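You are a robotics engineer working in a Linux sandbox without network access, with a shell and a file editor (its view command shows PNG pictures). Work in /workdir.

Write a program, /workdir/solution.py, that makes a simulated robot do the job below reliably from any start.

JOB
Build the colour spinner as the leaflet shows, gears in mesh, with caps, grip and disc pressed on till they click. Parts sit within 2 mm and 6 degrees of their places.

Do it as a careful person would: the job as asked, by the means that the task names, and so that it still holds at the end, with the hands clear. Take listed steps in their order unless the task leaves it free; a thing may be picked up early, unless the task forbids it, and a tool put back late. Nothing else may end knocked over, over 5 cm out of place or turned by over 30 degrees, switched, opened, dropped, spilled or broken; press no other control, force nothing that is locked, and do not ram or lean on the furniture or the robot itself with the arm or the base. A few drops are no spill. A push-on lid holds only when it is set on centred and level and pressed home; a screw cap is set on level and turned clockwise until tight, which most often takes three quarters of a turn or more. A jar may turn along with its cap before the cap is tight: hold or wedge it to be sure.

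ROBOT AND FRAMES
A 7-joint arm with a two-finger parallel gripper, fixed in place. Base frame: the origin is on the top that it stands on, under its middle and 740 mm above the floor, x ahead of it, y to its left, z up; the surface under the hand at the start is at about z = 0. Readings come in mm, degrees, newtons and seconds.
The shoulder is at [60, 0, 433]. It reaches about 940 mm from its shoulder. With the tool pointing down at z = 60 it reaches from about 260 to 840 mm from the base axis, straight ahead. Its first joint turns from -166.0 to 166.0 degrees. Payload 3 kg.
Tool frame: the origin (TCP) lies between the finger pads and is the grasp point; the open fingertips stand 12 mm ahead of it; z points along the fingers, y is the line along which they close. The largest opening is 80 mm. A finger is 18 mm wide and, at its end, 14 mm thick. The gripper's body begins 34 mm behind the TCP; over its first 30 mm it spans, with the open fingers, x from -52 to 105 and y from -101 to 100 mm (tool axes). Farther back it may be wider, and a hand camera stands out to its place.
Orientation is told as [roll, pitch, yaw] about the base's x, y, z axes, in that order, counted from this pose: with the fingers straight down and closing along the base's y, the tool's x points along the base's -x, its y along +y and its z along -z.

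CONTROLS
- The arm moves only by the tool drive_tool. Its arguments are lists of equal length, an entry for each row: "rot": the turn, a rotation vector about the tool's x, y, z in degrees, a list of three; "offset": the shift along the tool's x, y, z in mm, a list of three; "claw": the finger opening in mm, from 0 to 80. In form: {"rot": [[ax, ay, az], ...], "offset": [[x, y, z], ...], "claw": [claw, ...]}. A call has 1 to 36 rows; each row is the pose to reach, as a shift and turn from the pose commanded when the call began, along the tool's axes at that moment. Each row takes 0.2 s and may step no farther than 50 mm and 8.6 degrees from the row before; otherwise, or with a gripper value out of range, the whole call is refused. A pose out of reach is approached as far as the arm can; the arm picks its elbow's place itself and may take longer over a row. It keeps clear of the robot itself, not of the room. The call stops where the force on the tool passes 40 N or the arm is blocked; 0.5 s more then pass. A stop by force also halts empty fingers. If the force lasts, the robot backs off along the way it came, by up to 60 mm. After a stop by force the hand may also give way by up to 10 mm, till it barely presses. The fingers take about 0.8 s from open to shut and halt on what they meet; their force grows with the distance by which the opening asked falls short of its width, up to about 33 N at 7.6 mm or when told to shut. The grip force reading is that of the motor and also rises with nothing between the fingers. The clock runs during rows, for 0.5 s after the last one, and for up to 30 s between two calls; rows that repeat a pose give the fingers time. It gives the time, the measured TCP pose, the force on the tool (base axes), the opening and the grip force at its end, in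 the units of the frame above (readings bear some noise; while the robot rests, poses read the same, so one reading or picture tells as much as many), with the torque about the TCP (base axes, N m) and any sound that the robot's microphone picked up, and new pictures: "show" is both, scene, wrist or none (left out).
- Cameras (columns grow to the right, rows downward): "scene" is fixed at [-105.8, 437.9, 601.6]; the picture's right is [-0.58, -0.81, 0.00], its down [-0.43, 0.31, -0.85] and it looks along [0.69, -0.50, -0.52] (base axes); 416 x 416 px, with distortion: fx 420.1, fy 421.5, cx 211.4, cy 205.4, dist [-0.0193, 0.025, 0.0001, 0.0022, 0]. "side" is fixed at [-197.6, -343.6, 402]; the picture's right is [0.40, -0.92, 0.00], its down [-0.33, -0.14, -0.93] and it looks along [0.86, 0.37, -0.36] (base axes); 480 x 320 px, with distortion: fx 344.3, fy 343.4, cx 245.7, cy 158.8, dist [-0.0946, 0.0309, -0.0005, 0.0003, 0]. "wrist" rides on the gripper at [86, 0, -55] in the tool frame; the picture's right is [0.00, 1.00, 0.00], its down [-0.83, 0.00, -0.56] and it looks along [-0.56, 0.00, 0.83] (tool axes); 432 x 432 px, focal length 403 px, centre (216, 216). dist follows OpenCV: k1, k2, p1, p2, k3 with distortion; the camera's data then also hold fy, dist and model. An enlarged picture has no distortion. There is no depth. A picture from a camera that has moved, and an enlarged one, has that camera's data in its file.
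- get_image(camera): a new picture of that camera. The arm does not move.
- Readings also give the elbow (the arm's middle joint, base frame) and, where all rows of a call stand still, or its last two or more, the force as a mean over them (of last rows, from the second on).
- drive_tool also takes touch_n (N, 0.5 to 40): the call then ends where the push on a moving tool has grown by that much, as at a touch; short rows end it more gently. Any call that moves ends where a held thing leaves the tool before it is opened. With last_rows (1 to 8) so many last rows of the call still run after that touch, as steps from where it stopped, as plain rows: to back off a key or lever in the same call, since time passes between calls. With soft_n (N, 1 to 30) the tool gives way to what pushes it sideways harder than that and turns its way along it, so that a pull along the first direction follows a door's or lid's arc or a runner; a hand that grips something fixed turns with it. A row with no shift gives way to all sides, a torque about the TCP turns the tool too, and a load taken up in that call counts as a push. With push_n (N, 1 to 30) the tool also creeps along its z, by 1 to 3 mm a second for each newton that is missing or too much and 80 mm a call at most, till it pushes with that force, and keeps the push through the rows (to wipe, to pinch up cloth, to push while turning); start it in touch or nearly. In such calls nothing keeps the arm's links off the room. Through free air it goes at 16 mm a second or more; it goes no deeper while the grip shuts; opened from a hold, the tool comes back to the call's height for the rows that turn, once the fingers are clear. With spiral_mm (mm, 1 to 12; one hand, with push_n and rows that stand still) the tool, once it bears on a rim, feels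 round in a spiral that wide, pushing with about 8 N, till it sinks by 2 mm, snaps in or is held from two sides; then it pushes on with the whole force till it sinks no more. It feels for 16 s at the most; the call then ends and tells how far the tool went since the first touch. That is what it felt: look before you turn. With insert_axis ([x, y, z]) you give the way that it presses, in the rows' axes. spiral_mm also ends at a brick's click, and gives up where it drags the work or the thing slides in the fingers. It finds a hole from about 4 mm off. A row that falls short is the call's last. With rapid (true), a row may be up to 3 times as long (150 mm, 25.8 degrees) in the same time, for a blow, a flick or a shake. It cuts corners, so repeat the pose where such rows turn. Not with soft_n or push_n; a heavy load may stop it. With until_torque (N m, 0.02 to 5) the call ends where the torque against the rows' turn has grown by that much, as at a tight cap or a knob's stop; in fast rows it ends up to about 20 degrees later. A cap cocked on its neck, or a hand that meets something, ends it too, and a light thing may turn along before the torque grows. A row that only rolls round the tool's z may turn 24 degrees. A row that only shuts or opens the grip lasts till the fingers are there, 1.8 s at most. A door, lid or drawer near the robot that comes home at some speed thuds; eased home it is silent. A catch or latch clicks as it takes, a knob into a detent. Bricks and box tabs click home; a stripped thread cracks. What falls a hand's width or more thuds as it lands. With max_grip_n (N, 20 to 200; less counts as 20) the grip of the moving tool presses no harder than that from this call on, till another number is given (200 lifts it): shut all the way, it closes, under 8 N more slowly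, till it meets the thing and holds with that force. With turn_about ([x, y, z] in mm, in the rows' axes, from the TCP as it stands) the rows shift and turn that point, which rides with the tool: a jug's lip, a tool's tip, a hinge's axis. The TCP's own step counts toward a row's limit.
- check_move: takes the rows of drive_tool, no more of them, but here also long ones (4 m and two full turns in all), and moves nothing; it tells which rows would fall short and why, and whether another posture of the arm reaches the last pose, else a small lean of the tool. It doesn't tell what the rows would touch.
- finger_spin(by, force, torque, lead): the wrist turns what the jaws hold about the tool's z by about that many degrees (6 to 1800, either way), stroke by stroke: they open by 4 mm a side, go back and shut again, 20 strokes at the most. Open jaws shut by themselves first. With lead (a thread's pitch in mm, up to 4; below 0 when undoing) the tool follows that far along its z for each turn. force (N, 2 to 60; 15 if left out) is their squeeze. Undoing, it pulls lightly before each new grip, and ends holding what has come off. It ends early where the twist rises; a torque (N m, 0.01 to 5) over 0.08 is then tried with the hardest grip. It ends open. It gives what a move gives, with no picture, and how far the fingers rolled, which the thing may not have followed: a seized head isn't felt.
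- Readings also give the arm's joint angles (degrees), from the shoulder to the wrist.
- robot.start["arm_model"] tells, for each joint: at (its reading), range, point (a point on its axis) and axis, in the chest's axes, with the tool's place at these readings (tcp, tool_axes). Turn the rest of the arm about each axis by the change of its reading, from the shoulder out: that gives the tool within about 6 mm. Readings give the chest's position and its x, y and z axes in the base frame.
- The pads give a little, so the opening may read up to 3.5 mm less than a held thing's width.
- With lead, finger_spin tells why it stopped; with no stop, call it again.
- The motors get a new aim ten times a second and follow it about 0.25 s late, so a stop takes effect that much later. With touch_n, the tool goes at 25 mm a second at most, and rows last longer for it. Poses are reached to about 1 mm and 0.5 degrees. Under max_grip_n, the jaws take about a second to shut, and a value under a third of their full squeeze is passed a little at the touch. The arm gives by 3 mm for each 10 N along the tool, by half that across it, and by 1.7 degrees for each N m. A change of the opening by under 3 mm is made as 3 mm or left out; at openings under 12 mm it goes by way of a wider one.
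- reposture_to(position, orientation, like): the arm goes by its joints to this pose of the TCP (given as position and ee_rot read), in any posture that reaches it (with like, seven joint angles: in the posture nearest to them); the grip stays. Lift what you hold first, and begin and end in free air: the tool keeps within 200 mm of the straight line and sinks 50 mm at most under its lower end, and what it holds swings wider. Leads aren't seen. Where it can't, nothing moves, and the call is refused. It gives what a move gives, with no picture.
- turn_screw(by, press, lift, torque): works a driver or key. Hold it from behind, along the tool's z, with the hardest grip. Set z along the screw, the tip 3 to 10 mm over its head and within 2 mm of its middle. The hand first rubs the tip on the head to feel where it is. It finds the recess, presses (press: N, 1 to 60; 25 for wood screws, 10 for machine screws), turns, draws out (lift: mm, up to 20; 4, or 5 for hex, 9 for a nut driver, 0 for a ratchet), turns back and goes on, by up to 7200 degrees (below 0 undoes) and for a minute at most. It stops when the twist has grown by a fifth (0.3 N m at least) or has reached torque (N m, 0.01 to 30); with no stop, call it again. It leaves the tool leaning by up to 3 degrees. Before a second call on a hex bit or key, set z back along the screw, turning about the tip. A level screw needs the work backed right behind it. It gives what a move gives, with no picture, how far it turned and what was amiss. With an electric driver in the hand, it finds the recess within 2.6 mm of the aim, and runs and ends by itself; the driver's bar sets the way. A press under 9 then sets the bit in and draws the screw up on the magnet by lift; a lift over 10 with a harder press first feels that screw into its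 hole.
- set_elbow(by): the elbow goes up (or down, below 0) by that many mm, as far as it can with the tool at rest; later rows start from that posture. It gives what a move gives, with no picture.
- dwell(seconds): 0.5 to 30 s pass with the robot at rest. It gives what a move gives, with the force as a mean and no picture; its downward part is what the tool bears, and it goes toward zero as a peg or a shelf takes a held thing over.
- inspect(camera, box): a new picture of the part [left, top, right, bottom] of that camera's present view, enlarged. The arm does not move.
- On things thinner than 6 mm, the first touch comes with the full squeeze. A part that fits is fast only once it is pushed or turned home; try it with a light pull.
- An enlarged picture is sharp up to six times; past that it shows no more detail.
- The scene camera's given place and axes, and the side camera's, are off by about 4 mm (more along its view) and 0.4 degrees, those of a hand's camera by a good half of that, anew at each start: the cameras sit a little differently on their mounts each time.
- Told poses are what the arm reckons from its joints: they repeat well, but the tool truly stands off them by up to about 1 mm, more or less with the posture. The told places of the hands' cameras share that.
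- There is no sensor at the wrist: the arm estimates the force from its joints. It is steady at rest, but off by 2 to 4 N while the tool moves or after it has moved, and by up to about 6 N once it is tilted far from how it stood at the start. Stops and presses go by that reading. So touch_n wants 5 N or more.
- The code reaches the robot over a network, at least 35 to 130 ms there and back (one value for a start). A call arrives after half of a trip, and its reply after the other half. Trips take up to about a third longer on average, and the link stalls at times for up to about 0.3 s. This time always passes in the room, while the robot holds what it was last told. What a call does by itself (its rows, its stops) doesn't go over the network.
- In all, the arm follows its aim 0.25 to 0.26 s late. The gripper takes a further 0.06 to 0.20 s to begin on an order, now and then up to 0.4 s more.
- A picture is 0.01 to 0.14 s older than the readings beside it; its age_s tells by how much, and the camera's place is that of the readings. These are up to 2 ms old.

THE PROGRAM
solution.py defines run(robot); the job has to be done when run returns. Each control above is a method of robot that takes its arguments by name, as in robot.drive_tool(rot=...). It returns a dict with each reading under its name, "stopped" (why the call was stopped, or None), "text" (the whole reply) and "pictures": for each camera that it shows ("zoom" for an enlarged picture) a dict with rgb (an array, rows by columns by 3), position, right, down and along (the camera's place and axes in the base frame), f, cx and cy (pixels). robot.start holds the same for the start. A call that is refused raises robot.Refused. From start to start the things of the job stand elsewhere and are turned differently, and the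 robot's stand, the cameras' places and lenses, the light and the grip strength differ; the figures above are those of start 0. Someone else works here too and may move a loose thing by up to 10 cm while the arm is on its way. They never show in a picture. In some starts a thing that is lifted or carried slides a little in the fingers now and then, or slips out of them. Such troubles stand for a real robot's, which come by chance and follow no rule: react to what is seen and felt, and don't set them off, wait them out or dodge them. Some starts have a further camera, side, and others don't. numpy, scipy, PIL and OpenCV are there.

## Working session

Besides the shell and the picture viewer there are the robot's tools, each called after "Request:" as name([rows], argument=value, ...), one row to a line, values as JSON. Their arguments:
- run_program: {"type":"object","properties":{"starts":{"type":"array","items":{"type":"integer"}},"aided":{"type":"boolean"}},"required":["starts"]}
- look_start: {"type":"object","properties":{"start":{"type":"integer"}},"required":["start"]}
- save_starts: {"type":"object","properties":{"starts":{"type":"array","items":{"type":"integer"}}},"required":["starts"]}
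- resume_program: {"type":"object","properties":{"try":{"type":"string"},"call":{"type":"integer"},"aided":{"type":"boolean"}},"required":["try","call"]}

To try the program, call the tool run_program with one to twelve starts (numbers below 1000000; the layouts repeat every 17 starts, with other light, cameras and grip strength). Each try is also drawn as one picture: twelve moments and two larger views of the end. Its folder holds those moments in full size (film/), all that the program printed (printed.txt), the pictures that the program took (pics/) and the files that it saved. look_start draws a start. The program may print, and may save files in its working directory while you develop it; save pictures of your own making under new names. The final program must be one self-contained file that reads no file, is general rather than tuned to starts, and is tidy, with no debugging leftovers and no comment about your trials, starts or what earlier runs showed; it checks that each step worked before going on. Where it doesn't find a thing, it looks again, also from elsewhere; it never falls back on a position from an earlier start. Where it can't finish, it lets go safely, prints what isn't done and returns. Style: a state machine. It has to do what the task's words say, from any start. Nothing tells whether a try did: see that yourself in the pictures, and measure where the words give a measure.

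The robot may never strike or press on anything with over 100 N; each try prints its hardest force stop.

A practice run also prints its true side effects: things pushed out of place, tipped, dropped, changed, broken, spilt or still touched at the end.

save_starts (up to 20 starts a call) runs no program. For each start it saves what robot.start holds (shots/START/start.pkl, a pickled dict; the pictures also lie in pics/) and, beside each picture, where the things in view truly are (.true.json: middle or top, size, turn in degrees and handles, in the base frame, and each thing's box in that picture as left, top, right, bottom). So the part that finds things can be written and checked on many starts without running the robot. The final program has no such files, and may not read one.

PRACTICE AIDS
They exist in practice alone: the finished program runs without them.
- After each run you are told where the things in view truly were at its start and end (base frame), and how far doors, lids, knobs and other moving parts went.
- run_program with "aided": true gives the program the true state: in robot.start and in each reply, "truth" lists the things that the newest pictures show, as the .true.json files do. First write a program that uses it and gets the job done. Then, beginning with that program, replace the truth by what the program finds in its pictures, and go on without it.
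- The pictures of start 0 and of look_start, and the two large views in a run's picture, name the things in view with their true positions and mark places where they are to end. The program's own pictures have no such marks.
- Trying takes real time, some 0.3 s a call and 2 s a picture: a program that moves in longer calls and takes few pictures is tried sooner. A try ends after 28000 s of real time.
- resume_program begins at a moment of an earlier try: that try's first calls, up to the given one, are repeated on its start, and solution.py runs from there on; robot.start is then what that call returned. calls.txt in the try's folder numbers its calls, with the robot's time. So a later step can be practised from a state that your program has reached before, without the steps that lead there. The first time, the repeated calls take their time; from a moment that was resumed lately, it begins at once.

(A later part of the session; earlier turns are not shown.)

```bash
cd /workdir; cat src/e_fit.py src/f_spot.py src/h_eye.py
```

```text
# ---------------------------------------------------------------- fitting a part's outline to a picture

INNER, OUTER, HOLE = range(3)
CHANCE = 0.25
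GOOD_FIT, SURE_FIT = 0.45, 0.58


@dataclass
class Outline:
    """Points of a part's visible edges, their outward normals in the picture, and the sorts of these edges."""
    points: np.ndarray
    normals: np.ndarray
    sorts: np.ndarray


@dataclass
class Fit:
    """A fitted pose. Quality is the mean evidence on its outline; merit also grows with the outline's length."""
    frame: np.ndarray
    quality: float = 0.0
    merit: float = 0.0


def best_of(fits):
    return max(fits, key=lambda fit: fit.merit)


def spun(frame, angle):
    return frame @ pose(axes=turn(Z * angle))


def outline(shape, frame, view, density, blockers=()):
    """The edges that a part at this pose shows, with so many points to a length of its size."""
    eye = apply(inverse(frame), view.eye)
    pieces = [piece for piece in shape.pieces if piece.facing * unit(eye - piece.corners[0])[2] >= 0.15 * piece.hole]
    pieces.sort(key=lambda piece: (-abs(eye[2] - piece.level), -gap(piece.corners.mean(0), eye)))
    middle = apply(frame, shape.middle)
    centre, zoom = view.project(middle), 150 / (shape.size * view.scale(middle))
    corners = np.vstack([piece.corners for piece in pieces])
    pixels = (view.project(apply(frame, corners)) - centre) * zoom + 200
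    canvas = np.zeros((400, 400), np.uint8)
    segments, first = [], 0
    for number, piece in enumerate(pieces, 1):
        last = first + len(piece.corners)
        hull = first + cv2.convexHull(pixels[first:last].astype(np.float32), returnPoints=False)[:, 0]
        cv2.fillConvexPoly(canvas, np.round(pixels[hull] * 16).astype(np.int32), number, shift=4)
        segments += [(start, end, number, piece.hole) for start, end in zip(hull, np.roll(hull, -1))]
        first = last
    segments = np.array(segments)
    lengths = np.linalg.norm(pixels[segments[:, 1]] - pixels[segments[:, 0]], axis=1) + 1e-9
    marks = np.arange(0.5, lengths.sum() - 0.5, 150 / density)
    chosen = np.searchsorted(np.cumsum(lengths), marks)
    starts, ends, owners, holes = segments[chosen].T
    share = ((marks - np.cumsum(lengths)[chosen]) / lengths[chosen] + 1)[:, None]
    points, spots = [values[starts] * (1 - share) + values[ends] * share for values in (corners, pixels)]
    normals = (pixels[ends] - pixels[starts])[:, ::-1] * (1, -1) / lengths[chosen, None]

    def drawn(offset):
        columns, rows = np.clip(np.round(spots + offset * normals), 0, 399).astype(int).T
        return canvas[rows, columns]

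    keep = (drawn(-1.5) <= owners) & (drawn(2.5) < owners) & view.shows((spots - 200) / zoom + centre, 4)
    keep[keep] = ~view.hidden(apply(frame, points[keep]), blockers)
    sorts = np.where(holes, HOLE, np.where(drawn(2.5), INNER, OUTER))
    return Outline(points[keep], normals[keep], sorts[keep])


def slopes(view, kind, sigma):
    """The steps across and down the picture: of its three channels, as shares, and of its likeness to the part."""
    sigma, rgb = max(sigma, 0.8), view.rgb
    layers = np.dstack([blurred(rgb, sigma), 2 * blurred(likeness(blurred(rgb, sigma), kind.colour), 2 * sigma)])
    levels = np.dstack([blurred(rgb, 6 * sigma) + 12, np.ones_like(rgb[..., 0])])
    return [cv2.Sobel(layers, -1, *order, scale=2.5 * np.hypot(sigma, 1.3) / 8) / levels for order in ((1, 0), (0, 1))]


def evidence(across, down, normals, sorts):
    """Evidence for edges, and the steps across them.

    A silhouette has the part's colour on its inside, and a hole is darker than its rim.
    """
    cos, sin = normals[..., :1], normals[..., 1:]
    normal, along = across * cos + down * sin, down * cos - across * sin
    step = np.linalg.norm(normal[..., :3], axis=-1)
    edge = np.maximum(step - 0.8 * np.linalg.norm(along[..., :3], axis=-1), 0)
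    edge /= edge + 0.12
    signed = normal / (np.abs(normal) + np.abs(along) + 0.12)
    return np.choose(sorts, [0.8 * edge, edge * (0.55 - 0.55 * signed[..., 3]), signed[..., :3].mean(-1)]), step


class Fitter:
    """Fits one kind of part, expected within slack mm of a spot, to a picture."""

    def __init__(self, view, kind, spot, slack, blockers=()):
        self.view, self.shape, self.blockers = view, kind.shape, blockers
        self.scale = view.scale(spot)
        self.slopes = slopes(view, kind, 0.12 * self.scale)
        cell = max(0.3, kind.shape.size / 45)
        self.stride, self.span = cell * self.scale, int(slack / cell) + 1
        ticks = [np.arange(-self.span, size / self.stride + self.span + 1) * self.stride for size in view.size]
        across, down = [sample(layer, np.stack(np.meshgrid(*ticks), -1), 0) for layer in slopes(view, kind, self.stride)]
        maps = np.array([[evidence(across, down, normal[:2], sort)[0] for normal in ring(1, 0, 16)]
                         for sort in (INNER, OUTER, HOLE)], np.float32)
        self.windows = np.lib.stride_tricks.sliding_window_view(maps, (2 * self.span + 1,) * 2, (2, 3))

    def slide(self, guess):
        """Slides the outline of a guessed pose over the picture, at the same height, to where it fits best."""
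        line = outline(self.shape, guess, self.view, 9, self.blockers)
        if len(line.points) < 12:
            return Fit(guess)
        columns, rows = np.round(self.view.project(apply(guess, line.points)) / self.stride).astype(int).T
        ways = np.round(np.arctan2(line.normals[:, 1], line.normals[:, 0]) * 8 / np.pi).astype(int) % 16
        _, quality, _, cell = cv2.minMaxLoc(self.windows[line.sorts, ways, rows, columns].mean(0))
        middle = apply(guess, self.shape.middle)
        moved = self.view.ground(self.view.project(middle) + (np.array(cell) - self.span) * self.stride, middle[2])
        return Fit(shifted(guess, moved - middle), quality, (quality - CHANCE) * len(line.points))

    def profile(self, frame, line, offsets):
        pixels = self.view.project(apply(frame, line.points))[:, None] + offsets[:, None] * line.normals[:, None]
        return evidence(*[sample(layer, pixels, 0) for layer in self.slopes], line.normals[:, None], line.sorts[:, None])

    def score(self, frame):
        line = outline(self.shape, frame, self.view, 25, self.blockers)
        if len(line.points) < 30:
            return Fit(frame)
        quality = float(self.profile(frame, line, np.array([-0.08, 0, 0.08]) * self.scale)[0].max(1).mean())
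        return Fit(frame, quality, (quality - CHANCE) * len(line.points))

    def refine(self, first, freedom, axes):
        """Settles a pose on the nearest edges. Freedom holds the likely shifts and turns along the axes."""
        middle = apply(first, self.shape.middle)
        spread = np.r_[freedom, 10.0 if self.shape.pitch else 1e-3]

        def posed(values):
            values = values * spread
            rotation = turn(axes @ values[3:6]) @ first[:3, :3] @ turn(Z * values[6])
            return pose(middle + axes @ values[:3] - rotation @ self.shape.middle, rotation)

        values = np.zeros(7)
        for reach in (1.2, 0.8, 0.5, 0.35, 0.25):
            line = outline(self.shape, posed(values), self.view, 25, self.blockers)
            if len(line.points) < 30:
                return Fit(first)
            offsets = np.linspace(-reach, reach, 25)
            strength, step = self.profile(posed(values), line, offsets * self.scale)
            strength *= (step >= np.roll(step, 1, 1)) & (step > np.roll(step, -1, 1)) & (np.abs(offsets) < reach)
            peak = (strength * (1 - 0.4 * (offsets / reach) ** 2)).argmax(1)
            weights = np.maximum(strength[np.arange(len(peak)), peak], 0) * 2800 / len(peak)
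            pixels = [self.view.project(apply(posed(values + 1e-3 * step), line.points)) for step in np.eye(8, 7)]
            rates = ((pixels[:7] - pixels[7]) * line.normals).sum(-1) / (1e-3 * self.scale)
            change = np.zeros(7)
            for width in (reach, reach / 2, reach / 3):
                trusted = rates * weights / (1 + ((offsets[peak] - change @ rates) / width) ** 2)
                change = np.linalg.solve(trusted @ rates.T + np.eye(7), trusted @ offsets[peak] - values)
            values += change
        return self.score(posed(values))

    def fit(self, guesses, freedom, axes=np.eye(3), slide=True):
        """The best fit near any of the guessed poses, with the turn of its teeth."""
        pitch, period = self.shape.pitch, self.shape.period
        if pitch:
            guesses = [spun(guess, pitch * share) for guess in guesses for share in (0, 1 / 3, 2 / 3)]
        starts = sorted(((self.slide(guess), guess) for guess in guesses), key=lambda start: -start[0].merit)[:3]
        best = best_of(self.refine(fit.frame if slide else guess, freedom, axes) for fit, guess in starts)
        if pitch and period > pitch and best.merit > 0:
            best = best_of(self.score(spun(best.frame, angle)) for angle in np.arange(0, period, pitch))
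            best = self.refine(best.frame, freedom, axes)
        return best


def centred(shape, middle, axes):
    return pose(middle - axes @ shape.middle, axes)


def reversed_pose(shape, frame):
    return centred(shape, apply(frame, shape.middle), frame[:3, :3] @ turn(X * 180))


def fit_loose(view, kind, spot, bench, slack, blockers=()):
    """Fits a part that rests on the board or the table, upright or otherwise, near the ray through a spot."""
    shape, fitter, resting = kind.shape, Fitter(view, kind, spot, slack, blockers), (5, 5, 0.15, 0.3, 0.3, 10)
    attitudes = [([np.eye(3)], shape.height / 2, 1.0), ([turn(X * 180)], shape.height / 2, 0.75)]
    if shape.lies:
        attitudes.append(([turn(Z * yaw) @ turn(Y * shape.lies[0]) for yaw in range(0, 360, 15)], shape.lies[1], 1.0))
    fits = [Fit(centred(shape, spot, np.eye(3)))]
    for (turns, height, odds), level in product(attitudes, bench.board[2, 3] + np.array([0, BOARD_TOP, PLATE_TOP])):
        middle = view.ground(view.project(spot), level + height)
        if bench.support(middle, -slack - 5) <= level <= bench.support(middle, slack + 5):
            fit = fitter.fit([centred(shape, middle, axes) for axes in turns], resting)
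            if len(turns) > 1 and len(shape.tiers) == 1:
                fit = best_of([fit, fitter.refine(reversed_pose(shape, fit.frame), resting, np.eye(3))])
            middle = apply(fit.frame, shape.middle)
            rests = bench.support(middle, -4) <= level <= bench.support(middle, 4)
            fits.append(Fit(fit.frame, fit.quality, fit.merit * odds * (1.0 if rests else 0.7)))
    best = best_of(fits)
    if shape.pitch or best.quality < GOOD_FIT:
        for first in sorted(fits, key=lambda fit: -fit.merit)[:2]:
            middle, axes = apply(first.frame, shape.middle), first.frame[:3, :3]
            leans = [turn(way * lean) @ axes for way in ring(1, 0, 8) for lean in (12, 24)] + [axes]
            fit = fitter.fit([centred(shape, middle, lean) for lean in leans], (5, 5, 4, 6, 6, 10))
            fits.append(Fit(fit.frame, fit.quality, fit.merit * (0.85 if fit.frame[2, 2] > -0.7 else 0.6)))
    return best_of(fits)


# ---------------------------------------------------------------- spotting things from above

def spot_parts(view, bench, kinds, blockers):
    """Places where a patch stands out like one of the kinds of parts, as (contrast, kind, place)."""
    spacing, border = 1.5, 40
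    points = grid(bench.board, (-500, -260), (500, 300), spacing, BOARD_TOP)
    pixels = view.project(points)
    rgb, grey = sample(view.rgb, pixels), board_grey(view, bench.board)[1]
    inner = (slice(border, -border),) * 2
    spots = []
    for kind in kinds:
        shape = kind.shape
        core = 0.7 * shape.radius if shape.lies is None else min(0.6 * shape.radius, 6)
        if kind.colour == 'rainbow':
            hues = np.log(rgb + 8) - np.log(rgb + 8).mean(-1, keepdims=True)
            contrast = (patch_mean(np.linalg.norm(hues, axis=-1), core / spacing)
                        - np.linalg.norm(patch_mean(hues, core / spacing), axis=-1) - 0.1)
        else:
            middle = patch_mean(likeness(rgb, kind.colour, grey), core / spacing)
            offsets = np.round(ring((shape.size + core + 3) / spacing, 0, 12)[:, :2]).astype(int)
            round_about = np.sort([np.roll(middle, offset, (0, 1)) for offset in offsets], 0)
            contrast = np.minimum(middle - round_about[-4], middle + 0.25)
        contrast = blurred(contrast * view.shows(pixels, 3), 1.5)
        peaks = contrast == cv2.dilate(contrast, np.ones((int(2 * shape.size / spacing),) * 2))
        for row, column in np.argwhere((peaks & (contrast > 0.2))[inner]) + border:
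            place = view.ground(pixels[row, column], bench.support(points[row, column]) + 0.6 * shape.height)
            if not view.hidden([place, view.ground(pixels[row, column], place[2] / 2)], blockers).any():
                spots.append((float(contrast[row, column]), kind, place))
    return spots


def patch_mean(image, radius):
    patch = cv2.getStructuringElement(cv2.MORPH_ELLIPSE, (2 * round(radius) + 1,) * 2).astype(np.float32)
    return cv2.filter2D(image, -1, patch / patch.sum())


def find_leaflet(views, plate):
    """The frame of the leaflet's lower edge, with y away from the plate, and how much of that edge was seen."""
    spacing, half = 2.0, int(LEAFLET_WIDTH / 4)
    papers = []
    for view in views:
        papers.append(np.clip(4 * likeness(view.rgb, 'white', board_grey(view, plate)[1]), -1, 1))
    template = np.zeros((10, 2 * half + 21), np.float32)
    template[:5, 10:-10], template[6:9, 10:-10], template[6:9, :9], template[6:9, -9:] = -1 / 5, 1 / 3, -1 / 3, -1 / 3
    best = (0.0, None)
    for yaw in np.arange(-30, 30.1, 1.0):
        frame = plate @ pose((0, 180, 0), turn(Z * yaw))
        points = grid(frame, (-500, -120), (500, 120), spacing, 0)
        plans = np.array([sample(paper, view.project(points), 0) for view, paper in zip(views, papers)])
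        scores = cv2.matchTemplate(plans.sum(0) / np.maximum((plans != 0).sum(0), 1).astype(np.float32), template, cv2.TM_CCORR)
        _, score, _, (column, row) = cv2.minMaxLoc(scores / (4 * half))
        if score > best[0]:
            best = (score, pose(points[row + 5, column + half + 10], frame[:3, :3]))
    return best


# ---------------------------------------------------------------- looking

class Eye:
    """Takes pictures with the wrist camera and finds the parts in them."""

    def __init__(self, arm, bench):
        self.arm, self.bench, self.camera = arm, bench, Camera()
        self.whole = View(arm.robot.start['pictures']['wrist'], self.camera)
        self.mistakes = []

    def view_in(self, reply, name):
        view = View(reply['pictures'][name], self.camera)
        self.arm.compare(view.told)
        return view

    def picture(self):
        self.whole = self.view_in(self.arm.robot.get_image(camera='wrist'), 'wrist')
        return self.whole

    def zoom(self, target, radius):
        """An enlarged picture of what lies within a radius of a point."""
        local = apply(inverse(self.arm.at @ CAMERA_MOUNT @ self.camera.seat), target)
        f, size, depth = self.whole.f, self.whole.size, max(local[2], 1)
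        half = int(np.clip(f * radius / depth, size.min() / 12, size.min() / 2 - 1))
        column, row = np.clip(size / 2 + f * local[:2] / depth, half, size - half).astype(int).tolist()
        box = [column - half, row - half, column + half, row + half]
        return self.view_in(self.arm.robot.inspect(camera='wrist', box=box), 'zoom')

    def fingers(self):
        inner = self.arm.opening / 2
        boxes = (((-9, inner + 1, -8), (9, inner + 14, TIP)), ((-11, inner + 8, -34), (11, inner + 27, -6)))
        return [Solid.box(spun(self.arm.at, side), *box) for side in (0, 180) for box in boxes]

    def blockers(self, without=None):
        return self.fingers() + self.bench.tall_solids() + self.bench.axles() + self.bench.parts(without)

    def fit_loose(self, kind, spot, slack, without=None):
        view = self.zoom(spot, kind.shape.size + slack + 2)
        return fit_loose(view, kind, spot, self.bench, slack, self.blockers(without))

    def scan(self, plate_too=False):
        """Notes the missing parts that are in view, each after a close look. Returns the whole picture."""
        bench, view = self.bench, self.picture()
        blockers = self.fingers() + bench.tall_solids() + [Solid.box(bench.plate, PLATE[0] - 3, PLATE[1] + (3, 3, 8))] * (not plate_too)
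        spots = spot_parts(view, bench, bench.missing(SURE_FIT), blockers)
        tries = Counter()
        for _, kind, place in sorted(spots, key=lambda spot: (KINDS.index(spot[1]), -spot[0])):
            known = view.hidden([view.ground(view.project(place), place[2] / 2)], bench.parts())[0]
            mistaken = any(other is kind and gap(place, spot) < 12 for other, spot in self.mistakes)
            whole = view.shows(view.project(place), kind.shape.size * view.scale(place))
            if kind in bench.missing(SURE_FIT) and whole and not known and not mistaken and tries[kind] < kind.count + 2:
                tries[kind] += 1
                fit = self.fit_loose(kind, place, 6 + 0.35 * kind.shape.height)
                if fit.quality > GOOD_FIT:
                    bench.note(Thing(kind, fit.frame, fit.quality))
        return view

    def locate(self, thing):
        """Measures anew the pose of a part near its last place; tells whether it is there."""
        if thing.perched:
            fit = self.fit_upright(thing, 4)
        else:
            fit = self.fit_loose(thing.kind, thing.middle, 8, thing)
        if fit.quality > GOOD_FIT:
            thing.frame, thing.quality = fit.frame, fit.quality
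        return fit.quality > GOOD_FIT

    def fit_upright(self, thing, rise):
        """Fits a part on its axle, where it may sit up to rise mm higher than thought."""
        shape = thing.kind.shape
        view = self.zoom(thing.middle + Z * rise / 2, shape.size + rise / 2 + 5)
        fitter = Fitter(view, thing.kind, thing.middle, 1, self.fingers() + self.bench.parts(thing))
        guesses = [shifted(thing.frame, Z * height) for height in np.arange(-3, rise + 1, 1.5)]
        return fitter.fit(guesses, (0.3, 0.3, 3, 1, 1, 1), slide=False)

    def fit_held(self, thing, held):
        """The pose of the held part in the hand, or None if the picture does not show it."""
        shape = thing.kind.shape
        middle = apply(self.arm.at @ held, shape.middle)
        view = self.zoom(middle, shape.size + 8)
        tool = view.told @ inverse(CAMERA_MOUNT)
        frame, across = tool @ held, tool[:3, 1]
        fitter = Fitter(view, thing.kind, middle, 1, self.fingers())
        pivot = apply(tool, 3 * Z)
        guesses = [pose(pivot, turn(across * pitch)) @ shifted(frame, frame[:3, 2] * slid - pivot)
                   for pitch in (0, -6, 6, -12, 12, -20, 20) for slid in np.arange(-9, 4, 1.5)]
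        fit = fitter.fit(guesses, (1, 0.3, 3, 1, 6, 1), tool[:3, :3], slide=False)
        return inverse(tool) @ fit.frame if fit.quality > GOOD_FIT else None

    def sight(self, step):
        """Measures the axle's tip, or the part whose pin takes the step's part; tells whether it is about where it should be."""
        bench, (x, top) = self.bench, AXLES[step.axle]
        if step.mate and step.clicks:
            target = bench.mate(step)
        else:
            target = Thing(AXLE_TIP, bench.plate @ pose((x, 0, top - AXLE_TIP.shape.height)))
        view = self.zoom(target.middle, target.kind.shape.size + 8)
        fitter = Fitter(view, target.kind, target.middle, 3, self.fingers() + bench.parts(target))
        fit = fitter.fit([target.frame], (2, 2, 0.1, 0.3, 0.3, 0.1))
        if fit.quality < GOOD_FIT or gap(fit.frame[:3, 3], target.frame[:3, 3]) > 2.5:
            return False
        bench.move_plate(shifted(bench.plate, (fit.frame - target.frame)[:3, 3] * (1, 1, 0)))
        target.frame = spun(target.frame, heading((inverse(target.frame) @ fit.frame)[:, 0]))
        return True

    def track_plate(self):
        """Measures the plate anew by its marks; tells whether they are near their last places."""
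        bench = self.bench
        view, plate = self.zoom(apply(bench.plate, (-12, -15, PLATE_TOP)), 88), bench.plate
        for slack in (10, 3):
            marks = see_marks(view, plate, slack, self.blockers())
            if len(marks) < 3:
                return False
            plate, misfit = adjust([(view, marks)], plate)
        if misfit < 0.5:
            bench.move_plate(plate)
        return misfit < 0.5
```

```bash
cd /workdir; cat src/g_plan.py
```

```text
# ---------------------------------------------------------------- the workplace, and plans for the hand in it

HOVER = 55.0
SIGHTING_HEIGHT = 48.0
MOST_LEAN = 60.0
MOST_FITTING_LEAN = 26.0
# What a plan costs more if the part has to be stood up first, or even laid down and then stood up.
STANDING_COST, LAYING_COST = 60.0, 200.0


@dataclass(eq=False)
class Thing:
    """A part, where it was last seen, and the step that it has been fitted for."""
    kind: Kind
    frame: np.ndarray
    quality: float = 1.0
    step: Step = None
    perched: bool = False

    @property
    def middle(self):
        return apply(self.frame, self.kind.shape.middle)


class Bench:
    """What is known of the workplace. Room that is not yet known to be free counts as taken."""

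    def __init__(self):
        self.plate = self.board = self.leaflet = None
        self.things = []

    def move_plate(self, frame):
        """The plate lies loose on the board, and takes along what sits on its axles."""
        change, self.plate = frame @ inverse(self.plate), frame
        for thing in self.things:
            if thing.step or thing.perched:
                thing.frame = change @ thing.frame

    def support(self, point, margin=0.0):
        """The height of the plate, the board or the table under a point."""
        for frame, (low, high) in ((self.plate, PLATE), (self.board, BOARD)):
            place = apply(inverse(frame), point)[:2]
            if ((place > low[:2] - margin) & (place < high[:2] + margin)).all():
                return self.board[2, 3] + high[2]
        return self.board[2, 3]

    def tall_solids(self):
        if self.plate is None:
            return STAND + [Solid.box(np.eye(4), (-1500, -1500, -50), (1500, 1500, 290))]
        foot, half = (self.board @ pose((0, 130, 0)), 450) if self.leaflet is None else (self.leaflet, LEAFLET_WIDTH / 2 + 8)
        leaning = foot @ pose(axes=turn(-X * LEAFLET_LEAN))
        return STAND + [Solid.box(leaning, (-half, -8, -20), (half, 100, LEAFLET_LENGTH + 8))]

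    def obstacles(self, without=None):
        """All that stands on the table and the board."""
        if self.plate is None:
            return self.tall_solids()
        return (self.tall_solids() + [Solid.box(self.plate, *PLATE)] + self.axles()
                + [Solid.rod(self.board, 3.5, BOARD_TOP, BOARD_TOP + 7, x, y) for x, y in PEGS] + self.parts(without))

    def solids(self, without=None):
        ground = [] if self.plate is None else [Solid.box(self.board, *box) for box in (TABLE, BOARD)]
        return ground + self.obstacles(without)

    def axles(self):
        return [Solid.rod(self.plate, 3, PLATE_TOP, top, x) for x, top in AXLES.values()]

    def parts(self, without=None):
        return [solid for thing in self.things if thing is not without for solid in thing.kind.shape.solids(thing.frame)]

    def loose(self, kind):
        return [thing for thing in self.things if thing.kind is kind and not thing.step]

    def missing(self, least_quality=0.0):
        return [kind for kind in KINDS
                if sum(thing.kind is kind and thing.quality > least_quality for thing in self.things) < kind.count]

    def note(self, new):
        """Notes a part. Of too many of a kind, the one that fitted its picture worst was a mistake."""
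        self.things.append(new)
        if sum(thing.kind is new.kind for thing in self.things) > new.kind.count:
            self.things.remove(min(self.loose(new.kind), key=lambda thing: thing.quality))

    def mate(self, step):
        return next(thing for thing in self.things if thing.kind is step.mate and thing.step)

    def seat(self, step):
        """The pose of the step's part when it is home, and the height of the tip of the axle or pin that takes it."""
        x, top = AXLES[step.axle]
        seat = self.plate @ pose((x, 0, step.height))
        if not (step.mate and step.clicks):
            return seat, self.plate[2, 3] + top
        mate = self.mate(step)
        pin = mate.kind.shape.tiers[-1]
        tip = apply(mate.frame, (pin.x, 0, pin.top))
        return pose((*tip[:2], seat[2, 3]), seat[:3, :3]), tip[2]

    def spins(self, step, spin):
        """The turns on its seat, from the plate's x, that suit the step's part: a gear's gaps must take its mate's teeth."""
        if not step.meshes:
            return spin + np.arange(0.0, 360, 6)
        (count, _, phase), (mate_count, _, mate_phase) = WHEEL.teeth, SMALL_TEETH
        mate_tooth = wrap(heading((inverse(self.plate) @ self.mate(step).frame)[:, 0]) + mate_phase, 360 / mate_count)
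        return 180 - mate_tooth * mate_count / count - phase + (np.arange(count) + 0.5) * 360 / count


@dataclass
class Plan:
    """A pose of the tool, the pose that it comes from, and the opening that clears the part. A final plan fits the part."""
    cost: float
    tool: np.ndarray
    hover: np.ndarray = None
    opening: float = OPEN
    final: bool = False


def cheapest(options, check, enough=12):
    """Of options (cost, value), the plan that is cheapest with the cost that its check adds; None if none passes."""
    plans = []
    for cost, value in sorted(options, key=lambda option: option[0]):
        if any(cost >= plan.cost for plan in plans) or len(plans) >= enough:
            break
        plan = check(value)
        if plan:
            plans.append(replace(plan, cost=plan.cost + cost))
    return min(plans, key=lambda plan: plan.cost, default=None)


def lean_of(axes):
    return float(np.degrees(np.arccos(np.clip(-axes[2, 2], -1, 1))))


def lowest(frame, balls):
    return float((balls[:, :3] @ frame[2, :3] - balls[:, 3]).min() + frame[2, 3])


def grip_width(shape):
    tier = shape.held_tier()
    return 2 * tier.outer * (np.cos(np.pi / tier.teeth[0]) if tier.teeth else 1)


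def most_standing_lean(shape):
    """The lean from which a part that is let go is sure to settle on its foot."""
    return 0.6 * np.degrees(np.arctan2(shape.tiers[0].outer, shape.weight_height))


def pinched(shape, held):
    """The pose in the hand that a part takes when the fingers close on it."""
    axis = held[:3, 2]
    axes = turn(swing(axis, axis * (1, 0, 1))) @ held[:3, :3]
    return pose(apply(held, shape.grasp_point) * (1, 0, 1) - axes @ shape.grasp_point, axes)


def settled(shape, frame):
    """The pose in which a part comes to rest when it is let go on a level top."""
    level = lowest(frame, shape.balls)
    if frame[2, 2] > 0.5 or not shape.lies:
        return pose((*frame[:2, 3], level), turn(swing(frame[:3, 2], Z)) @ frame[:3, :3])
    lying = turn(Z * heading(frame[:3, 2])) @ turn(Y * shape.lies[0])
    return centred(shape, np.r_[apply(frame, shape.middle)[:2], level + shape.lies[1]], lying)


def resting(shape, held, lean):
    """The tool's pose when the held part, leaning by that much, touches a level top at the origin."""
    righting = swing(DOWN @ held[:3, 2], Z)
    axes = turn(righting * (1 - lean / max(np.linalg.norm(righting), 1e-6))) @ DOWN
    part = pose(axes=axes) @ held
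    return pose(-np.r_[apply(part, shape.middle * (lean > 60))[:2], lowest(part, shape.balls)], axes)


def least_lean(shape, held):
    """How nearly upright the hand can stand the held part on a level top."""
    for lean in np.arange(0.0, 120, 3):
        tool = resting(shape, held, lean)
        if lean_of(tool) < MOST_LEAN and lowest(tool, body_balls()) > 3:
            return lean
    return 180.0


class Planner:
    """Finds poses and paths in which the arm reaches and touches nothing."""

    def __init__(self, arm, bench):
        self.arm, self.bench = arm, bench
        self.failed = []

    def effort(self, frame, start=None):
        """The cost of turning the hand to a pose, which is high near poses that have failed."""
        unwound = self.arm.kinematics.unwound
        (lean, yaw), (lean_now, yaw_now) = unwound(frame), unwound(self.arm.aim if start is None else start)
        return (0.04 * (abs(yaw - yaw_now) + np.linalg.norm(lean - lean_now))
                + 60 * sum(distance_between(frame, bad) < 70 and turn_between(frame, bad) < 25 for bad in self.failed))

    def reaches(self, frame):
        """Whether the arm can take a pose with its links clear."""
        joints = self.arm.kinematics.solve(frame)
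        solids = self.bench.tall_solids()
        return joints is not None and clearance(self.arm.kinematics.arm_balls(joints), [solids[0], solids[-1]]) > 8

    def room(self, frames, balls, solids, limit=8.0):
        for frame in frames:
            limit = clearance(moved_balls(frame, balls), solids, limit)
            if limit < 0:
                break
        return limit

    def margin(self, frames, opening, solids):
        """The hand's clearance over some poses; its body must keep farther off than its fingers."""
        body = self.room(frames, body_balls(), solids, 10.0) - 2
        return body if body < 0 else min(body, self.room(frames, finger_balls(round(opening)), solids))

    def leg(self, frame, height, balls, solids):
        """A free pose at that height or above to which the hand can rise, straight or away from the robot; else None."""
        rise = max(0.0, height - frame[2, 3])
        outward = unit((frame[:3, 3] - self.arm.kinematics.shoulder) * (1, 1, 0))
        least = min(2, self.room([frame], balls, solids) - 0.5)
        for share in (0, 0.5, 1, 1.5):
            top = shifted(frame, Z * rise + outward * share * max(rise, 20))
            if (self.room([top], balls, solids, 14) > 12 and self.room(self.arm.line(frame, top, 12), balls, solids) > least
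                    and self.reaches(top)):
                return top
        return None

    def route(self, goal, balls, solids):
        """A path that rises, crosses above everything and comes down; None if there is none."""
        start = self.arm.aim
        direct = self.arm.line(start, goal, 15)
        if distance_between(start, goal) < 45 and turn_between(start, goal) < 35 and self.room(direct, balls, solids) > 2:
            return self.arm.line(start, goal)
        unknown = Solid.box(np.eye(4), (-1500, -1500, -50), (1500, 1500, 55))
        for height in (90, 110, 135, 165, 200, 250, 310, 390):
            first, last = (self.leg(frame, height, balls, solids) for frame in (start, goal))
            across = [] if first is None or last is None else self.arm.arc(first, last)
            if across and self.room(across, balls, solids + [unknown], 14) > 12 and all(map(self.reaches, across[2::3])):
                legs = [self.arm.line(a, b) if distance_between(a, b) > 1 else [] for a, b in ((start, first), (last, goal))]
                return legs[0] + across + legs[1]
        return None

    def viewpoint(self, target, distance, yaws, slants, high=0.0):
        """A pose from which the camera sees a target that high above its picture's middle; first choices are preferred."""
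        solids, blockers = self.bench.solids(), self.bench.tall_solids()

        def check(frame):
            sight = as_balls(np.linspace(target, apply(frame @ CAMERA_MOUNT, (0, 0, 0)), 60), 0)
            if self.bench.plate is not None and clearance(sight, blockers) < 2:
                return None
            return Plan(0, frame) if self.room([frame], hand_balls(OPEN), solids, 25) > 20 and self.reaches(frame) else None

        options = []
        for yaw, slant in product(yaws, slants):
            axes = tool_axes(yaw, CAMERA_SLANT - high - slant)
            camera = pose(axes=axes) @ CAMERA_MOUNT @ pose(axes=turn(X * high))
            frame = pose(target - camera[:3, 3] - distance * camera[:3, 2], axes)
            options.append((abs(slant - slants[0]) + 0.05 * abs(wrap(yaw - yaws[0])) + self.effort(frame), frame))
        return cheapest(options, check)

    # -- taking a part

    def grasp(self, thing, step, supposed=None):
        """A grasp from which the part can be fitted, or else stood up, or else laid down in a better place.

        For a supposed pose of the part, it is a plain grasp from which it can be stood up.
        """
        shape, frame = thing.kind.shape, thing.frame if supposed is None else supposed
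        solids, obstacles, own = self.bench.solids(thing), self.bench.obstacles(thing), shape.solids(frame)
        tier, centre = shape.held_tier(), apply(frame, shape.grasp_point)
        most_detour = np.inf if supposed is None else LAYING_COST
        if tier.teeth:
            spins = (np.arange(tier.teeth[0]) + 0.5) * 360 / tier.teeth[0] - 90
        else:
            spins = np.arange(0.0, 360, 10 if supposed is None else 180)
            if not shape.cranked:
                spins += heading(frame[:3, :3].T @ (Z if abs(frame[2, 2]) < 0.9 else -self.arm.aim[:3, 0]))
        options = []
        for skew, pitch in product((0, -10, 10, -20, 20) if supposed is None else [0], np.arange(-180.0, 180, 5)):
            slant = turn(X * skew) @ turn(Y * pitch) @ DOWN
            turns = frame[:3, :3] @ Rotation.from_euler('z', spins, degrees=True).as_matrix() @ slant
            turns = turns[(-turns[:, 2, 2] > np.cos(np.radians(MOST_LEAN))) & (np.abs(turns[:, 2, 1]) < 0.45)]
            detour = self.detour(shape, inverse(pose(shape.grasp_point, slant))) if len(turns) else np.inf
            options += [(detour + 2 * abs(skew) + 0.3 * lean_of(axes) + 40 * abs(axes[2, 1]) + self.effort(pose(centre, axes)),
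                         (axes, skew, detour)) for axes in turns if detour < most_detour]

        def check(option):
            axes, skew, detour = option
            nominal = pose(centre - 6 * axes[:, 2], axes)
            if self.room([nominal], body_balls(), solids) < -8 or not self.reaches(nominal):
                return None
            for spare in (14, 7):
                opening = 2 * tier.outer + spare + min(shape.height, 18) * np.sin(np.radians(abs(skew)))
                for shortfall, tool in self.pad_places(shape, frame, axes, opening, solids):
                    hover = tool @ pose(-Z * HOVER)
                    way = [tool, tool @ pose(-Z * 12), tool @ pose(-Z * 30), shifted(tool, Z * 8), hover]
                    if min(self.margin(way, opening, solids), self.margin(way[:3], opening, own)) < 0.8:
                        continue
                    if not (self.reaches(tool) and self.reaches(hover)):
                        return None
                    held = inverse(tool) @ frame
                    if detour < STANDING_COST:
                        fitting = self.fitting(thing, held, step, hover)
                        further = np.clip(fitting.cost - 12, 0, STANDING_COST) if fitting else STANDING_COST
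                    else:
                        further = max(0, self.detour(shape, held) - detour)
                    tight = max(0, 6 - self.margin(way[:1], opening, obstacles))
                    cost = shortfall + 3 * tight + (14 - spare) / 2 + further
                    return Plan(cost, tool, hover, opening) if detour + further < most_detour else None
            return None

        return cheapest(options, check, 12 if supposed is None else 1)

    @staticmethod
    def detour(shape, held):
        """The cost of getting a part that is held like this upright on its axle."""
        slant = lean_of(held)
        if slant <= MOST_FITTING_LEAN:
            return slant
        lean = least_lean(shape, held)
        if lean <= most_standing_lean(shape):
            return STANDING_COST + 40 * lean / most_standing_lean(shape)
        return LAYING_COST + 0.1 * abs(slant - 90) if shape.lies and lean < 115 else np.inf

    @staticmethod
    def pad_places(shape, frame, axes, opening, solids):
        """Poses with these axes, deep and shallow, that put much of the part's axis between the pads; with their costs."""
        (low, high), tier, centre = shape.held_at, shape.held_tier(), apply(frame, shape.grasp_point)
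        line = apply(frame, np.outer(np.arange(max(low - 2, tier.bottom), high + 0.1, 0.5), Z))
        steps = np.array(list(product(np.arange(-9, 9.1), [0], np.arange(-14, 4.1))))
        origins = centre + steps @ axes.T
        local = (line[None] - origins[:, None]) @ axes
        held = 0.5 * ((np.abs(local[..., 0]) < 8.2) & (np.abs(local[..., 2] - 3) < 8.2)).sum(1)
        corners = [(x, side * y, z) for x, z in ((-9, 4), (-9, 10), (-7, TIP), (0, TIP), (7, TIP), (9, 10), (9, 4))
                   for y in (grip_width(shape) / 2, opening / 2 + 7, opening / 2 + 14) for side in (-1, 1)]
        corners = origins[:, None] + np.array(corners) @ axes.T
        room = np.min([solid.distance(corners).min(1) for solid in solids if solid.distance(centre) < 70]
                      + [np.full(len(origins), 9.0)], axis=0)
        if axes[:, 2] @ frame[:3, 2] < -0.85:
            room = np.minimum(room, ((corners - frame[:3, 3]) @ frame[:3, 2]).min(1) - low + 1.8)
        off_centre = np.linalg.norm(np.cross(local[:, 0] - 3 * Z, axes.T @ frame[:3, 2]), axis=1)
        costs = (1.5 * np.maximum(min(14, held.max()) - held, 0) + 1.2 * off_centre + 8 * np.maximum(1.7 - room, 0)
                 + 0.2 * np.linalg.norm(steps + 3 * Z, axis=1))
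        places = []
        for allowed in (room > 1, room > 3.5, (room > 1) & (steps[:, 2] < -7)):
            allowed = np.flatnonzero(allowed & (held >= 4.5))
            if len(allowed):
                best = allowed[costs[allowed].argmin()]
                places.append((0.5 * costs[best], pose(origins[best], axes)))
        return places

    # -- putting a part

    def fitting(self, thing, held, step, start=None):
        """Brings the part, held at that pose in the hand, to its seat. A spacer may slide the last bit by itself."""
        if lean_of(held) > MOST_FITTING_LEAN + 3:
            return None
        shape, solids = thing.kind.shape, self.bench.solids(thing)
        start = self.arm.aim if start is None else start
        seat, tip = self.bench.seat(step)
        width = grip_width(shape)
        spins = self.bench.spins(step, heading((inverse(seat) @ start @ held)[:, 0]))
        options = []
        for spin, short in product(spins, (0, 5, 10, 13) if shape.reversible else [0]):
            tool = shifted(spun(seat, spin), Z * short) @ inverse(held)
            pin_astray = max(0, abs(wrap(spin)) - 8) * shape.cranked
            options.append((self.effort(tool, start) + 3 * pin_astray + 0.6 * short, (tool, short)))

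        def check(option):
            tool, short = option
            hover = shifted(tool, Z * (tip - seat[2, 3] - short)) @ pose((-0.3 * shape.radius, 0, -SIGHTING_HEIGHT))
            way = [tool, tool @ pose(-Z * 15), tool @ pose(-Z * HOVER)]
            margin = self.room(way[:1], finger_balls(round(width)), solids)
            margin = min(margin, self.margin(way, width + 8, solids)) if margin > 0.3 else margin
            if margin < 0.3 or not (self.reaches(tool) and self.reaches(hover)):
                return None
            tight = max(0, 7 - self.room(way[:1], body_balls(), solids))
            return Plan(3 * tight + 10 * max(0, 1.8 - margin), tool, hover, width + 8, True)

        return cheapest(options, check)

    def free_spots(self, thing):
        """Spots of the board with room for the part, well apart from each other, with their costs."""
        plate = self.bench.board
        spots = grid(plate, BOARD[0][:2] + (90, 25), BOARD[1][:2] - (90, 25), 10, BOARD_TOP).reshape(-1, 3)
        room = np.min([solid.distance(spots + 5 * Z) for solid in self.bench.obstacles(thing)], axis=0) - thing.kind.shape.size
        costs = np.maximum(45 - room, 0) + 0.03 * (np.linalg.norm(spots - thing.middle, axis=1) + np.linalg.norm(spots - plate[:3, 3], axis=1))
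        chosen = []
        for index in np.argsort(costs):
            if room[index] > 10 and len(chosen) < 8 and all(gap(spots[index], spot) > 35 for _, spot in chosen):
                chosen.append((costs[index], spots[index]))
        return chosen

    def setting_down(self, thing, held, step):
        """Stands the held part on a free spot of the board, or lays it down there such that it can be stood up."""
        shape, solids, obstacles = thing.kind.shape, self.bench.solids(thing), self.bench.obstacles(thing)
        opening, spots = grip_width(shape) + 12, self.free_spots(thing)
        leans = [(40 * lean / most_standing_lean(shape), lean)
                 for lean in np.arange(0, min(most_standing_lean(shape), lean_of(held)) + 0.1, 3)]
        if shape.lies:
            leans += [(LAYING_COST + abs(extra), shape.lies[0] + extra) for extra in (0, -10, 10, 20)]
        options = []
        for lean_cost, lean in leans:
            rest = resting(shape, held, lean)
            drop = max(0, 1.2 - lowest(rest, finger_balls(round(opening))))
            if drop > 3 or lean_of(rest) > MOST_LEAN or lowest(rest, body_balls()) + drop < 3 - BOARD_TOP:
                continue
            for (spot_cost, spot), yaw in product(spots, heading(-self.arm.aim[:3, 0]) + np.arange(0, 360, 30)):
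                tool = pose(spot + Z * drop, turn(Z * yaw)) @ rest
                options.append((lean_cost + spot_cost + 6 * drop + self.effort(tool), (tool, drop, lean)))

        def check(option):
            tool, drop, lean = option
            way, hover = [tool, tool @ pose(-Z * 20), tool @ pose(-Z * HOVER)], shifted(tool, Z * 45)
            if self.margin(way, opening, solids) < 0.5 or not (self.reaches(tool) and self.reaches(hover)):
                return None
            if lean > 60 and not self.grasp(thing, step, settled(shape, shifted(tool, -Z * drop) @ held)):
                return None
            return Plan(2 * max(0, 10 - self.room(way, hand_balls(round(opening)), obstacles, 10)), tool, hover, opening)

        return cheapest(options, check)
```

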